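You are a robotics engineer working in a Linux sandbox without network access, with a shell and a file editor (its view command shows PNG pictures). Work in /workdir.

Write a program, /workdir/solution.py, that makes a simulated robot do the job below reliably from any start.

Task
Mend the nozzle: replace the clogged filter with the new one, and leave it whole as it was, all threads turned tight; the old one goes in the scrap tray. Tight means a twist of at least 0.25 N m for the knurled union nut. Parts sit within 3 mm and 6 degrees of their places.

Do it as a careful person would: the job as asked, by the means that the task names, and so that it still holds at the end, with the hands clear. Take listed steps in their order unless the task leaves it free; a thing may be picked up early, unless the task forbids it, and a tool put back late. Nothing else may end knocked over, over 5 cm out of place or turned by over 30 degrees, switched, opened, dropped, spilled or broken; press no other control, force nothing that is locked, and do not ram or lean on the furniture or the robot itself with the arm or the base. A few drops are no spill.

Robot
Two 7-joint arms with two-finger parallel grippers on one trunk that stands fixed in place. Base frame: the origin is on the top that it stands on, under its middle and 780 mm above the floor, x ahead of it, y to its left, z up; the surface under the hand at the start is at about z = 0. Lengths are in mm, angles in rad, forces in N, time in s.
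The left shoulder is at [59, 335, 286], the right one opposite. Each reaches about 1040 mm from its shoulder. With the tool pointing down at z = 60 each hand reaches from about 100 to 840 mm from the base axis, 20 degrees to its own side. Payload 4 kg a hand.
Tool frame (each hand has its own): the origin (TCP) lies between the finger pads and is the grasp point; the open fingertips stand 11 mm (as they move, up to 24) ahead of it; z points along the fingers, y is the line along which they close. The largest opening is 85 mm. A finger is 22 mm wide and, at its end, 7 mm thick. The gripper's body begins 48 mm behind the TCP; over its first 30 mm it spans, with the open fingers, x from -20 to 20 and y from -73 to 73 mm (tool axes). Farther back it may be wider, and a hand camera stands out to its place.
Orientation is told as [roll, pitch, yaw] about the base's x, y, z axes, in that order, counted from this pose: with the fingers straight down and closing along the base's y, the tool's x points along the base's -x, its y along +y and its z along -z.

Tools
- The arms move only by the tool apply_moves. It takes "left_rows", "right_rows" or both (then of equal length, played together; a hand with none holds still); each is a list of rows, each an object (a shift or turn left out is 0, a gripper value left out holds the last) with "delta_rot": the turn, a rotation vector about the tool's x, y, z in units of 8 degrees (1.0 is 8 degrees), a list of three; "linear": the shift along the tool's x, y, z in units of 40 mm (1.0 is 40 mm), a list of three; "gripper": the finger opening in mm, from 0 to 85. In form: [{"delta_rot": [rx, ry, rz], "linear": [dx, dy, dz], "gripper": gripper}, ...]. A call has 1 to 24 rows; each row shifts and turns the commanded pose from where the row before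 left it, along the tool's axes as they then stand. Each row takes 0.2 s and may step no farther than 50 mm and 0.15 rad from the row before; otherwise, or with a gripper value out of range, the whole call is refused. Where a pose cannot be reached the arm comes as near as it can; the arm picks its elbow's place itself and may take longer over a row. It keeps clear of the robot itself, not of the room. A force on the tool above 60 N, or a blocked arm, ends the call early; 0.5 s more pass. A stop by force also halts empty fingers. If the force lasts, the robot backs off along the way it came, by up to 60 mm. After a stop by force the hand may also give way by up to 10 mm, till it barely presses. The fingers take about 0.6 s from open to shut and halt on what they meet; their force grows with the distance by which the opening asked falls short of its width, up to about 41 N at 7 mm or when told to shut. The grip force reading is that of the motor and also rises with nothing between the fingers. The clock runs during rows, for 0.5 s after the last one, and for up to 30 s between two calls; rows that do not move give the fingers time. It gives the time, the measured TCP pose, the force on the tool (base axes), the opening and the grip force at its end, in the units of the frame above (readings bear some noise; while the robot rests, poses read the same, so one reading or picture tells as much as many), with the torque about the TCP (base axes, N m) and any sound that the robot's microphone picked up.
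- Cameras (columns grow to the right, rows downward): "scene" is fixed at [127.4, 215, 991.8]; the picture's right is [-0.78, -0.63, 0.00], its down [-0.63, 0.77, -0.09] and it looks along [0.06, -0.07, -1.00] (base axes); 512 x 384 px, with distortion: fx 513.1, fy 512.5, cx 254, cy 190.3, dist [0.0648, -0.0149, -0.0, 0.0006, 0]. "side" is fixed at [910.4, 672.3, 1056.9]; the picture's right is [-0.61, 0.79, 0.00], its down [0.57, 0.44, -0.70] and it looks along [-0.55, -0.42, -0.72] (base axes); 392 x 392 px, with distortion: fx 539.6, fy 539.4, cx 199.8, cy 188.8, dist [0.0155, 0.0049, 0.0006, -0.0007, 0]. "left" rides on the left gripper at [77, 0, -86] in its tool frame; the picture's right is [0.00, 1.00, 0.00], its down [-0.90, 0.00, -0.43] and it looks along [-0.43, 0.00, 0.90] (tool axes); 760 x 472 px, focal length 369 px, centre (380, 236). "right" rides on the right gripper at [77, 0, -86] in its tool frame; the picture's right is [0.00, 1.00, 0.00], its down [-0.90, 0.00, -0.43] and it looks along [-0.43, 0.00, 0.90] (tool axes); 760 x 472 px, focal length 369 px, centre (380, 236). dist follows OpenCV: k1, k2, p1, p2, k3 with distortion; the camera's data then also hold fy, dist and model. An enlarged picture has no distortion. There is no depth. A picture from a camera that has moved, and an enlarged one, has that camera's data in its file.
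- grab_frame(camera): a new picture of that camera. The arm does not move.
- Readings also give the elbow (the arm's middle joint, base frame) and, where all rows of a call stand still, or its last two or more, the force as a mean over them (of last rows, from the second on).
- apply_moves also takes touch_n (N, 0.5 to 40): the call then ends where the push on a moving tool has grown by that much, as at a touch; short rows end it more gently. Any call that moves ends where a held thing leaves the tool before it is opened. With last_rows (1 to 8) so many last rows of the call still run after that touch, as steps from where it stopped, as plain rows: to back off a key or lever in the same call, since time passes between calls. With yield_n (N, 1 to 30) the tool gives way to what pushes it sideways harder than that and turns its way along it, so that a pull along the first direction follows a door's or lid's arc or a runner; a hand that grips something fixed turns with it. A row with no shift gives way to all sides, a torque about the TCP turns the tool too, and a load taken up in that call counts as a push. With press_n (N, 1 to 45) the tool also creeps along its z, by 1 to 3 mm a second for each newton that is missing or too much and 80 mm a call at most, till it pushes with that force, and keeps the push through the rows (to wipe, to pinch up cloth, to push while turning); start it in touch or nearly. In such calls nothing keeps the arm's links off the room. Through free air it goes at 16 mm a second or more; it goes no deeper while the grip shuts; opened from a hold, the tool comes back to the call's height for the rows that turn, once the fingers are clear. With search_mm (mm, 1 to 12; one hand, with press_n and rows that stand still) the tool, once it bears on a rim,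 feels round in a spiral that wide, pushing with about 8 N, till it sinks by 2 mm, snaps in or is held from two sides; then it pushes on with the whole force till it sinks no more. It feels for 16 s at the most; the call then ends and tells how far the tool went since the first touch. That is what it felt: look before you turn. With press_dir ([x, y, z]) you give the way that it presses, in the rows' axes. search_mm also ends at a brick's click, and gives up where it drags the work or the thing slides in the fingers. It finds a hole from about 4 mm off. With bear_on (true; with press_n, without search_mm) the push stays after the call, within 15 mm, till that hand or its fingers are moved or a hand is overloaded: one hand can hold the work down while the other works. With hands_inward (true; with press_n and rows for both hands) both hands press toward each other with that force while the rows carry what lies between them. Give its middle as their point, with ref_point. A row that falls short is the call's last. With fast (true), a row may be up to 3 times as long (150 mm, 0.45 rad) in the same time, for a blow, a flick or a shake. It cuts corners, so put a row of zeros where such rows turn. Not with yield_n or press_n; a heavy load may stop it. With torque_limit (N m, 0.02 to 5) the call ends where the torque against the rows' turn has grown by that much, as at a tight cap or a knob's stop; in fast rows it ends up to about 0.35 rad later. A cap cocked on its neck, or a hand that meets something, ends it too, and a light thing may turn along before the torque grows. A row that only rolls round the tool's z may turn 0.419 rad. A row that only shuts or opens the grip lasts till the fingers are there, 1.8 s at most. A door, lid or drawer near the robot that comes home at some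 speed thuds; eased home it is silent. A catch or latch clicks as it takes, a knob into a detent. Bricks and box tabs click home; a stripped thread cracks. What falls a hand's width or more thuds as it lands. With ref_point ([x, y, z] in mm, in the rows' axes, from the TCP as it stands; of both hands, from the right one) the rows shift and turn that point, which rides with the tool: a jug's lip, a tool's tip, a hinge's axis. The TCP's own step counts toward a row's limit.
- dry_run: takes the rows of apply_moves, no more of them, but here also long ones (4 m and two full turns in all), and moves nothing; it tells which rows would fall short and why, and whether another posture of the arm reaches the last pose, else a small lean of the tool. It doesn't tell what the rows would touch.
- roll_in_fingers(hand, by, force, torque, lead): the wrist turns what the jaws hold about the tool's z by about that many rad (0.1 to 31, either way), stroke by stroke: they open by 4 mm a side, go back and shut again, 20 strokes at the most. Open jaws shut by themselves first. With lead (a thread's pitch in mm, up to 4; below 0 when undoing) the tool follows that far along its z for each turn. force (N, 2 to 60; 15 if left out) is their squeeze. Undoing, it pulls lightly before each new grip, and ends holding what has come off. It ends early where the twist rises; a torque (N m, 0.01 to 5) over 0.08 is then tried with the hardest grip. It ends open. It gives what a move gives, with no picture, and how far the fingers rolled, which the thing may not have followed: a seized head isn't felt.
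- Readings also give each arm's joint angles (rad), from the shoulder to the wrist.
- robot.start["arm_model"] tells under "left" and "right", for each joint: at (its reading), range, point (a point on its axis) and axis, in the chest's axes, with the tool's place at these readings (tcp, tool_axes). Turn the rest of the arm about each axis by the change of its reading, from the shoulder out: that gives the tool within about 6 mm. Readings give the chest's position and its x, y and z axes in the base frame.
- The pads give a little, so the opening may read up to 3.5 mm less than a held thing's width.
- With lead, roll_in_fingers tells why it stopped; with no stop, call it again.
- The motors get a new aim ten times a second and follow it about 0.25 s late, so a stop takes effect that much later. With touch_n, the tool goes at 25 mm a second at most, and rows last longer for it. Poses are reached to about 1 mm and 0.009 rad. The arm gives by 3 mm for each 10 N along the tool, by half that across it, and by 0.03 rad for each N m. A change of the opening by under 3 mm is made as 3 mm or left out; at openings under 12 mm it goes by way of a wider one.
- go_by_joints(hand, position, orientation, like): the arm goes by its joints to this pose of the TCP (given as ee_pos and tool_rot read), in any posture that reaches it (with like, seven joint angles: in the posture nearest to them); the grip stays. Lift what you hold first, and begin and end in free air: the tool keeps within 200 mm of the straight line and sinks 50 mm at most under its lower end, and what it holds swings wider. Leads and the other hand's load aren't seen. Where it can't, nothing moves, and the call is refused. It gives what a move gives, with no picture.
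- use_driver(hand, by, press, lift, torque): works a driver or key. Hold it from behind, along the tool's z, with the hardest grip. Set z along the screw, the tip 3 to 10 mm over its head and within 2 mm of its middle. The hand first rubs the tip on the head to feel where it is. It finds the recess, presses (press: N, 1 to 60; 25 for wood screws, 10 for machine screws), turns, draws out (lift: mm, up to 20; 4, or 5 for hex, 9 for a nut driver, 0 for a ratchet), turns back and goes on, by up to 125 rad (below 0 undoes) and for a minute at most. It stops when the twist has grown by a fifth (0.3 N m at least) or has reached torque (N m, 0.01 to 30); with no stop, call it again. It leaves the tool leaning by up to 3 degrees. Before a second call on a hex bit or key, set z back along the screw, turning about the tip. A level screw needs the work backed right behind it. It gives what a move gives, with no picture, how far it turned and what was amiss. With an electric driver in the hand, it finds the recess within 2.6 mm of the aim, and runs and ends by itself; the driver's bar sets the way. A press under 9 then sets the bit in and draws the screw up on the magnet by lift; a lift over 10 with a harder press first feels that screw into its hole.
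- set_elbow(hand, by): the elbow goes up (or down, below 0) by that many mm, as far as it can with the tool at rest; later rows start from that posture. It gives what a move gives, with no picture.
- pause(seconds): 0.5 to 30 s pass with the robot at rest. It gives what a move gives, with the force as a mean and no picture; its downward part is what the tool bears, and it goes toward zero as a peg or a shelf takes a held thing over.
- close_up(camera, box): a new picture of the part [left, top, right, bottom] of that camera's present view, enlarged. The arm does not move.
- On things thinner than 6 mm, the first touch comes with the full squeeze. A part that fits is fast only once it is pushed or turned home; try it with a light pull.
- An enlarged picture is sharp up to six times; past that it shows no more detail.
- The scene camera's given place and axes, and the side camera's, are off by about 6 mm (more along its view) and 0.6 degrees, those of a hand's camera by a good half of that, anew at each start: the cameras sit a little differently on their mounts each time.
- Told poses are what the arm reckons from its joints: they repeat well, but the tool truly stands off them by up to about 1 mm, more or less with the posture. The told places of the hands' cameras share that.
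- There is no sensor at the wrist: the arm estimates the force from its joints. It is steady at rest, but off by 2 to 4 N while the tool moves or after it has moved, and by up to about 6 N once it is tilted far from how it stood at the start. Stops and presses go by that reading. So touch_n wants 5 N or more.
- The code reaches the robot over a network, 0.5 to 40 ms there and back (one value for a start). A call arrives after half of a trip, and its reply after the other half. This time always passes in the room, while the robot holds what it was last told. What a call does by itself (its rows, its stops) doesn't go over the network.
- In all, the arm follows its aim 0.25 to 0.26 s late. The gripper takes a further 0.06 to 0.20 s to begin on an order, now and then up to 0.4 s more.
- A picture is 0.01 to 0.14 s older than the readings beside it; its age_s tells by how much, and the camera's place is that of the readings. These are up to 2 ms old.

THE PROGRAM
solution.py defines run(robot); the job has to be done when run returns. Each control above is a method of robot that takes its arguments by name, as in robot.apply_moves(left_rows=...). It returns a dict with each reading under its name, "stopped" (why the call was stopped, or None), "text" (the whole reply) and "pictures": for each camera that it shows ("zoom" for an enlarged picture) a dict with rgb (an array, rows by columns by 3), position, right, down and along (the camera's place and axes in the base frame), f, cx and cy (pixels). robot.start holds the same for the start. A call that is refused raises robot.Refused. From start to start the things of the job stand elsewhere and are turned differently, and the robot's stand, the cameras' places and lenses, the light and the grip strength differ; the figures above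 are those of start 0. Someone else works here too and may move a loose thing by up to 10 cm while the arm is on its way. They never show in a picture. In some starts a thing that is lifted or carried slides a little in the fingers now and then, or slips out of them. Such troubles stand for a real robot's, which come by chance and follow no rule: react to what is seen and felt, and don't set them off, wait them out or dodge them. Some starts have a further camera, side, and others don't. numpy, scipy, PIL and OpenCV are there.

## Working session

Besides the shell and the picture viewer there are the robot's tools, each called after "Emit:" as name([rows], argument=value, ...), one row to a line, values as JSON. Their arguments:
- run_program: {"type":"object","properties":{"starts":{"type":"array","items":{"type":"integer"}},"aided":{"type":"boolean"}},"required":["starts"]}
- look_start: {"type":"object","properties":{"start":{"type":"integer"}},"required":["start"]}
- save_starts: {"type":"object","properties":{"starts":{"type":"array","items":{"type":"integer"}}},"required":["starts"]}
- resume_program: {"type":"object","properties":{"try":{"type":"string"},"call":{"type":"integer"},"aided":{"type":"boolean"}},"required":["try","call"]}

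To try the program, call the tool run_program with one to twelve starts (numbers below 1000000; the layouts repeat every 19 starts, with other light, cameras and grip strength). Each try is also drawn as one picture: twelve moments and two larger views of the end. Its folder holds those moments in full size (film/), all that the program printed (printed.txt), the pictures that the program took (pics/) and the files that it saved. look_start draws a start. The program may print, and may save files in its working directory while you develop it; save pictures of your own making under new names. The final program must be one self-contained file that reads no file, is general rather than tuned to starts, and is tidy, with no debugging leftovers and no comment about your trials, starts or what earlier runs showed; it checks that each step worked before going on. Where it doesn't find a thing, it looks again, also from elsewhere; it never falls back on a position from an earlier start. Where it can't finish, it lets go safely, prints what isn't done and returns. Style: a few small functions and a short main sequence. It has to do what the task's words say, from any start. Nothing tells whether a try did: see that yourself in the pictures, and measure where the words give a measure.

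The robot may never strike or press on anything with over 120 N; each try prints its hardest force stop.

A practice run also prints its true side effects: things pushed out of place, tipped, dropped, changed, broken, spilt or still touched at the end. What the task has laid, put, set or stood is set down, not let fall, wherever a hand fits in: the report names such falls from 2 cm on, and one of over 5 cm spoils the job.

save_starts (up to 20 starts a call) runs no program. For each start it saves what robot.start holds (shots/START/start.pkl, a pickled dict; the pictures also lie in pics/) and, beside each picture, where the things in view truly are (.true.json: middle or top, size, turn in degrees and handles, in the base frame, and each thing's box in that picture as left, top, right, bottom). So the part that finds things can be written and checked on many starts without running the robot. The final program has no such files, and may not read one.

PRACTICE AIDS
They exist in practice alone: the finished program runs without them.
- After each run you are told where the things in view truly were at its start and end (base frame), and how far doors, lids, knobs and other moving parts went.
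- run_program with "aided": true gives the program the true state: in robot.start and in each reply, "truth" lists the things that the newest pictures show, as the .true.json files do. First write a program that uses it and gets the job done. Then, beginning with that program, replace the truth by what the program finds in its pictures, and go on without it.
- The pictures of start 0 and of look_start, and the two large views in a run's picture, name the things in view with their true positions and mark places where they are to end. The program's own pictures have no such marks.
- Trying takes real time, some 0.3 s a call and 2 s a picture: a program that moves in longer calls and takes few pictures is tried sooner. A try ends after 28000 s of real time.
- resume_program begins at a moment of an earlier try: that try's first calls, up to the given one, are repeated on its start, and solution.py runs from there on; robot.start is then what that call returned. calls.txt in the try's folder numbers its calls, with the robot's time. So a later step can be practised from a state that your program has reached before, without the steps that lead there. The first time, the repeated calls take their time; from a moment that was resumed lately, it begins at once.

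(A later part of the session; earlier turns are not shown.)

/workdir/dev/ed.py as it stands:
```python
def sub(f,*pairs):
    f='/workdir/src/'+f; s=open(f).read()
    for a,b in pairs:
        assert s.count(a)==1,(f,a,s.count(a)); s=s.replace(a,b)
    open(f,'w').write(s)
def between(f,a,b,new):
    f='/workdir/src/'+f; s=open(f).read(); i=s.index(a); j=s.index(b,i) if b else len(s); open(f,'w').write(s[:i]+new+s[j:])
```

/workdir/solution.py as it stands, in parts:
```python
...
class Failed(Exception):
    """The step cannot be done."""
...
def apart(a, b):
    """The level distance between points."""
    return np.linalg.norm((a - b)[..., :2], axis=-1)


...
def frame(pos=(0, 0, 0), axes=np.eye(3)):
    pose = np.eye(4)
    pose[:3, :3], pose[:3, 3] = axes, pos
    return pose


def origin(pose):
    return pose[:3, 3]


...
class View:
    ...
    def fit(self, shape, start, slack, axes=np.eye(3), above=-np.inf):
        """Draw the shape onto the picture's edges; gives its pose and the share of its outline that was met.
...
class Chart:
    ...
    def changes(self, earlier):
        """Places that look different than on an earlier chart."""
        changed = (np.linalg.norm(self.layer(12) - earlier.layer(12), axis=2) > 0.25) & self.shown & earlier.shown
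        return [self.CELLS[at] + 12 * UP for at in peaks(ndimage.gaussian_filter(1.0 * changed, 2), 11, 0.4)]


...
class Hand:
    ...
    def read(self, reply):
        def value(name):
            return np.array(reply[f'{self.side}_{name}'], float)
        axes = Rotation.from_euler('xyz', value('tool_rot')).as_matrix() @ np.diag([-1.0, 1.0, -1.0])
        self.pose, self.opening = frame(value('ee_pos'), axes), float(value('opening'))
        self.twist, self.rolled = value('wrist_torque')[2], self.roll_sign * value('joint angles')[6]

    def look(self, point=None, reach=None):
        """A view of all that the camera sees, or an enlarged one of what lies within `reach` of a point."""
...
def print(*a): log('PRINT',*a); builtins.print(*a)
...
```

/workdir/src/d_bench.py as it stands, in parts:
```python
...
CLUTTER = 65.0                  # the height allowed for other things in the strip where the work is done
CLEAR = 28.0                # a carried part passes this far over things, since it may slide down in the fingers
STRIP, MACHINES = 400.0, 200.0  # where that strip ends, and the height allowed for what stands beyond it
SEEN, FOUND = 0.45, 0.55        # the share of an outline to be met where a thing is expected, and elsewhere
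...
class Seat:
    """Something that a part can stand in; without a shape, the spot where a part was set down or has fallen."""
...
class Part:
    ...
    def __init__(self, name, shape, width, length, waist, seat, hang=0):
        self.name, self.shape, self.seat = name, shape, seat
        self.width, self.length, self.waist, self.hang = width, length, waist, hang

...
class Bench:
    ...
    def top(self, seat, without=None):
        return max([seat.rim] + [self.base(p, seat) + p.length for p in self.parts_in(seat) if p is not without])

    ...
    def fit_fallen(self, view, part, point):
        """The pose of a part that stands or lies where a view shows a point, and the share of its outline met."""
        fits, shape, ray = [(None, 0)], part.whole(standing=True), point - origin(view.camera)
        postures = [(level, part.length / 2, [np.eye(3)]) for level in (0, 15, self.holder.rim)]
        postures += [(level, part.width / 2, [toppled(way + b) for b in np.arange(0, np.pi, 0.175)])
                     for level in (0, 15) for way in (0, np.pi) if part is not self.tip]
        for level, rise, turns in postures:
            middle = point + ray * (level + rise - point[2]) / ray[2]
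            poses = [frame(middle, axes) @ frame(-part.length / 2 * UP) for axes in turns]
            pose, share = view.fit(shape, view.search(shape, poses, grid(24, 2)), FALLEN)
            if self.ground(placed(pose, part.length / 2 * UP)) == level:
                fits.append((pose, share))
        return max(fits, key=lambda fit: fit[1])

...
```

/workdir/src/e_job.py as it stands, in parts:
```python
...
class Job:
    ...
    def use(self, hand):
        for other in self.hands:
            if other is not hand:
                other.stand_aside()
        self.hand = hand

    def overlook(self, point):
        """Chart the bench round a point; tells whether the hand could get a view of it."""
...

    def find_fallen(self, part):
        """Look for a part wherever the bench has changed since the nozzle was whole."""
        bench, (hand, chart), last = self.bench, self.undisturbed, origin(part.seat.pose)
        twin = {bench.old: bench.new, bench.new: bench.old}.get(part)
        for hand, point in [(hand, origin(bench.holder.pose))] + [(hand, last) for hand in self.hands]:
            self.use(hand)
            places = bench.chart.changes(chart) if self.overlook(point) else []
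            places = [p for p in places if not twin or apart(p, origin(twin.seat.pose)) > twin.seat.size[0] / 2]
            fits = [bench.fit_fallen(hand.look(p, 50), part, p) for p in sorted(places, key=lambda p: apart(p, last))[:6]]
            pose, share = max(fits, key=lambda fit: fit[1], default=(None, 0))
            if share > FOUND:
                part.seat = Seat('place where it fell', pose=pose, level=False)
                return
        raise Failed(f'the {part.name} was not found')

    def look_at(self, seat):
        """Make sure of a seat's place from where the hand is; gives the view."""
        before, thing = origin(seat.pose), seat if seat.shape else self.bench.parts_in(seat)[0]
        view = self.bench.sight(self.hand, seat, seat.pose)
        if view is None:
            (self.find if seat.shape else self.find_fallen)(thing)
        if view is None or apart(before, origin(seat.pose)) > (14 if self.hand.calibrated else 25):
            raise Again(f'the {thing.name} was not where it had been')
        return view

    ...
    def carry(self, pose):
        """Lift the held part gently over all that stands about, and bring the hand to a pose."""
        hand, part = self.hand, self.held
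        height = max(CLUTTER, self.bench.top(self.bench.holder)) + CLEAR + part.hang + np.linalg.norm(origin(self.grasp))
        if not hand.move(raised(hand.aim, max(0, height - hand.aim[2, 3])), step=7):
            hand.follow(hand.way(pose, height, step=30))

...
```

View /tmp/a.png

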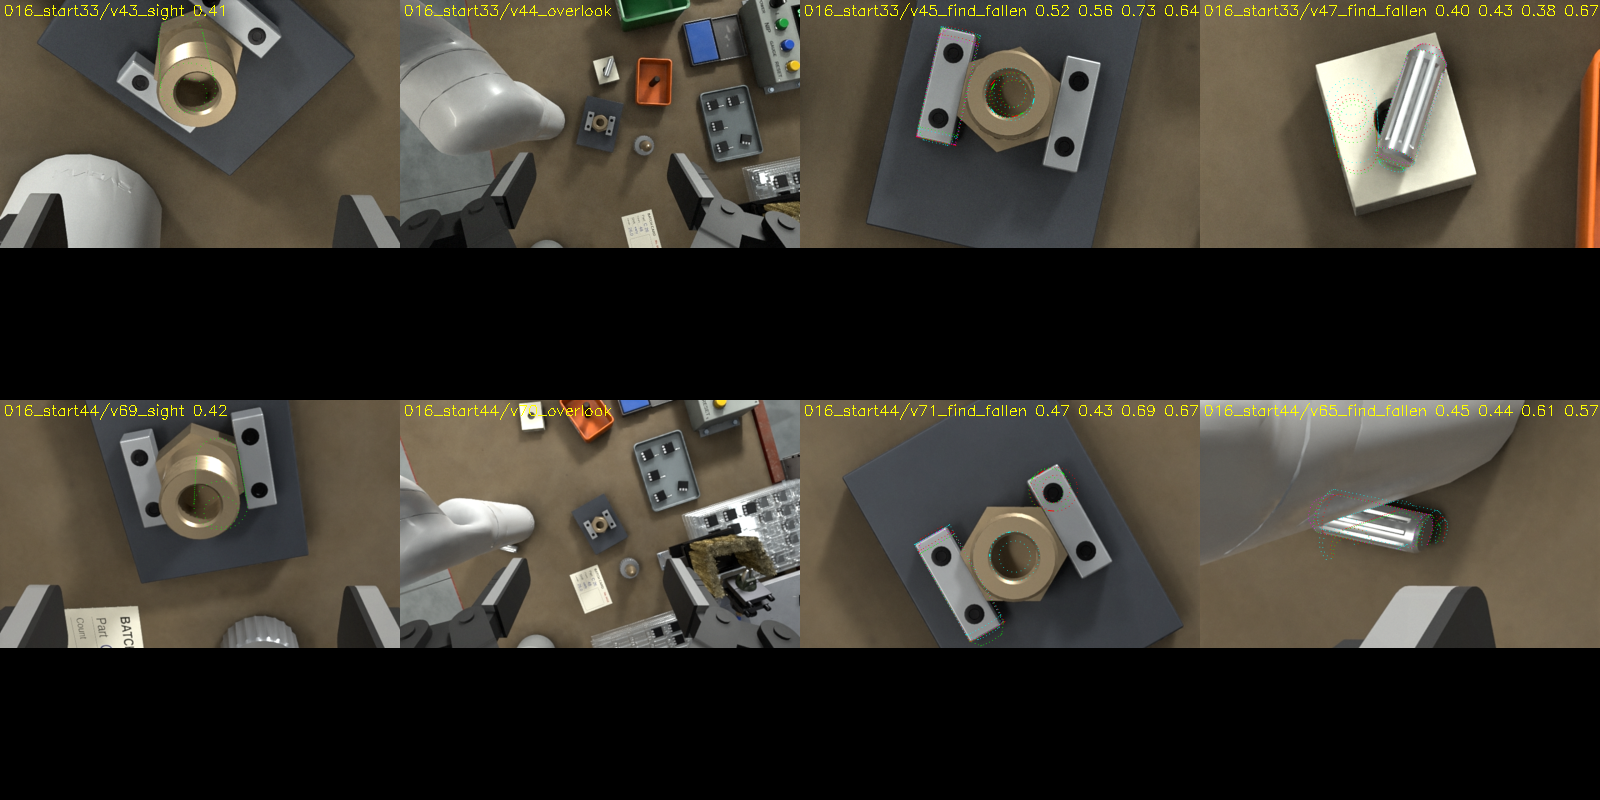

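```bash
cd /workdir && python - <<'EOF'
exec(open('dev/ed.py').read())
sub('src/d_bench.py',
    ("fits, shape, ray = [(None, 0)], part.whole", "fits, shape, ray = [(frame(), 0)], part.whole"),
    ("CLEAR = 28.0                # a carried", "CLEAR = 28.0                    # a carried"))
between('src/e_job.py', "    def find_fallen(self, part):", "    def look_at(self, seat):", '''    def find_fallen(self, part):
        """Look for a part wherever the bench has changed; a place where it was missed before counts for less."""
        def worth(fit):
            return fit[1] - 0.1 * sum(np.linalg.norm(origin(fit[0]) - place) < 10 for place in part.missed)

        bench, (hand, chart), last = self.bench, self.undisturbed, origin(part.seat.pose)
        twin = {bench.old: bench.new, bench.new: bench.old}.get(part)
        part.missed.append(last)
        for hand, point in [(hand, origin(bench.holder.pose))] + [(hand, last) for hand in self.hands]:
            self.use(hand)
            places = sorted(bench.chart.changes(chart), key=lambda p: apart(p, last)) if self.overlook(point) else []
            places = [p for p in places if not twin or apart(p, origin(twin.seat.pose)) > twin.seat.size[0] / 2]
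            best = max((bench.fit_fallen(hand.look(p, 50), part, p) for p in places[:6]), key=worth, default=None)
            if best and worth(best) > FOUND:
                part.seat = Seat('place where it fell', pose=best[0], level=False)
                return
        raise Failed(f'the {part.name} was not found')

''')
sub('src/d_bench.py', ("self.name, self.shape, self.seat = name, shape, seat\n", "self.name, self.shape, self.seat, self.missed = name, shape, seat, []\n"))
EOF
cat dev/ed.py; cat dev/drop.py; sed -n '/def find_fallen/,/def check_seated/p' src/e_job.py; awk 'length>120{print FILENAME": "FNR": "length}' src/[a-e]_*.py; tail -30 solution.py
```

```text
def sub(f,*pairs):
    f='/workdir/src/'+f; s=open(f).read()
    for a,b in pairs:
        assert s.count(a)==1,(f,a,s.count(a)); s=s.replace(a,b)
    open(f,'w').write(s)
def between(f,a,b,new):
    f='/workdir/src/'+f; s=open(f).read(); i=s.index(a); j=s.index(b,i) if b else len(s); open(f,'w').write(s[:i]+new+s[j:])

# development only: let parts fall on purpose, to practise finding them again
import random
_carry=Job.carry; _dropped=set()
def _dcarry(s,pose):
    key=s.held.name
    rnd=random.Random(int(s.bench.holder.pose[0,3]*1000)+len(_dropped))
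    if key in DROP and key not in _dropped:
        _dropped.add(key); h=s.hand
        d=(origin(pose)-origin(h.aim))*[1,1,0]; off=rnd.choice([rnd.uniform(5,25),rnd.uniform(25,110)])
        _carry(s,frame(d/np.linalg.norm(d)*off+(139-h.aim[2,3])*UP)@h.aim)
        log('DROP',key,off); h.grip(40); h.read(h.robot.pause(seconds=1)); return
    _carry(s,pose)
Job.carry=_dcarry
    def find_fallen(self, part):
        """Look for a part wherever the bench has changed since the nozzle was whole."""
        bench, (hand, chart), last = self.bench, self.undisturbed, origin(part.seat.pose)
        twin = {bench.old: bench.new, bench.new: bench.old}.get(part)
        for hand, point in [(hand, origin(bench.holder.pose))] + [(hand, last) for hand in self.hands]:
            self.use(hand)
            places = bench.chart.changes(chart) if self.overlook(point) else []
            places = [p for p in places if not twin or apart(p, origin(twin.seat.pose)) > twin.seat.size[0] / 2]
            fits = [bench.fit_fallen(hand.look(p, 50), part, p) for p in sorted(places, key=lambda p: apart(p, last))[:6]]
            pose, share = max(fits, key=lambda fit: fit[1], default=(None, 0))
            if share > FOUND:
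                part.seat = Seat('place where it fell', pose=pose, level=False)
                return
        raise Failed(f'the {part.name} was not found')

    def look_at(self, seat):
        """Make sure of a seat's place from where the hand is; gives the view."""
        before, thing = origin(seat.pose), seat if seat.shape else self.bench.parts_in(seat)[0]
        view = self.bench.sight(self.hand, seat, seat.pose)
        if view is None:
            (self.find if seat.shape else self.find_fallen)(thing)
        if view is None or apart(before, origin(seat.pose)) > (14 if self.hand.calibrated else 25):
            raise Again(f'the {thing.name} was not where it had been')
        return view

    def check_seated(self, part):
src/e_job.py: 71: 122
src/e_job.py: 275: 121
    m=min([s.margin(x) for x in p],default=0)
    if m<-5: log('  MARGIN %.0f'%m)
    return _fo(s,p,*a,**k)
Hand.follow=_follow

# development only: let parts fall on purpose, to practise finding them again
import random
_carry=Job.carry; _dropped=set()
def _dcarry(s,pose):
    key=s.held.name
    rnd=random.Random(int(s.bench.holder.pose[0,3]*1000)+len(_dropped))
    if key in DROP and key not in _dropped:
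        _dropped.add(key); h=s.hand
        d=(origin(pose)-origin(h.aim))*[1,1,0]; off=rnd.choice([rnd.uniform(5,25),rnd.uniform(25,110)])
        _carry(s,frame(d/np.linalg.norm(d)*off+(139-h.aim[2,3])*UP)@h.aim)
        log('DROP',key,off); h.grip(40); h.read(h.robot.pause(seconds=1)); return
    _carry(s,pose)
Job.carry=_dcarry
DROP=set()
_sa=Job.set_aside; _once=[]
def _dsa(s,part):
    y=s.bench.holder.pose[1,3]
    if not _once:
        _once.append(1)
        if y<100:
            s.turn_nut(-0.11); log('CATCH A',s.turn_nut(2.5))
            _sa(s,part); s.transfer(part,s.bench.holder); s.turn_nut(-0.11); log('CATCH B')
        else: DROP.add('new filter')
    return _sa(s,part)
Job.set_aside=_dsaTraceback (most recent call last):
  File "<stdin>", line 2, in <module>
  File "<string>", line 2, in sub
FileNotFoundError: [Errno 2] No such file or directory: '/workdir/src/src/d_bench.py'
```

```bash
cd /workdir && python - <<'EOF'
exec(open('dev/ed.py').read())
sub('d_bench.py',
    ("fits, shape, ray = [(None, 0)], part.whole", "fits, shape, ray = [(frame(), 0)], part.whole"),
    ("CLEAR = 28.0                # a carried", "CLEAR = 28.0                    # a carried"),
    ("self.name, self.shape, self.seat = name, shape, seat\n", "self.name, self.shape, self.seat, self.missed = name, shape, seat, []\n"))
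between('e_job.py', "    def find_fallen(self, part):", "    def look_at(self, seat):", '''    def find_fallen(self, part):
        """Look for a part wherever the bench has changed; a place where it was missed before counts for less."""
        def worth(fit):
            return fit[1] - 0.1 * sum(np.linalg.norm(origin(fit[0]) - place) < 10 for place in part.missed)

        bench, (hand, chart), last = self.bench, self.undisturbed, origin(part.seat.pose)
        twin = {bench.old: bench.new, bench.new: bench.old}.get(part)
        part.missed.append(last)
        for hand, point in [(hand, origin(bench.holder.pose))] + [(hand, last) for hand in self.hands]:
            self.use(hand)
            places = sorted(bench.chart.changes(chart), key=lambda p: apart(p, last)) if self.overlook(point) else []
            places = [p for p in places if not twin or apart(p, origin(twin.seat.pose)) > twin.seat.size[0] / 2]
            best = max((bench.fit_fallen(hand.look(p, 50), part, p) for p in places[:6]), key=worth, default=None)
            if best and worth(best) > FOUND:
                part.seat = Seat('place where it fell', pose=best[0], level=False)
                return
        raise Failed(f'the {part.name} was not found')

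''')
sub('e_job.py', ("""        hand, part = self.hand, self.held
        height = max(CLUTTER, self.bench.top(self.bench.holder)) + CLEAR + part.hang + np.linalg.norm(origin(self.grasp))
""", """        hand, below = self.hand, self.held.hang + np.linalg.norm(origin(self.grasp))
        height = max(CLUTTER, self.bench.top(self.bench.holder)) + CLEAR + below
"""))
EOF
awk 'length>120{print FILENAME": "FNR": "length}' src/[a-e]_*.py
cat src/[a-e]_*.py > /tmp/final.py; python -m pyflakes /tmp/final.py 2>&1 | head; python -c "
import ast,re
s=open('/tmp/final.py').read()
t=ast.parse(s)
names=[n.name for n in ast.walk(t) if isinstance(n,(ast.FunctionDef,ast.ClassDef))]
names+=[x.id for n in t.body if isinstance(n,ast.Assign) for tg in n.targets for x in ast.walk(tg) if isinstance(x,ast.Name)]
print([n for n in set(names) if len(re.findall(r'\b'+n+r'\b',s))<2])
"
cat src/*.py > solution.py
```

```text
python3.13: No module named pyflakes
['run']
```

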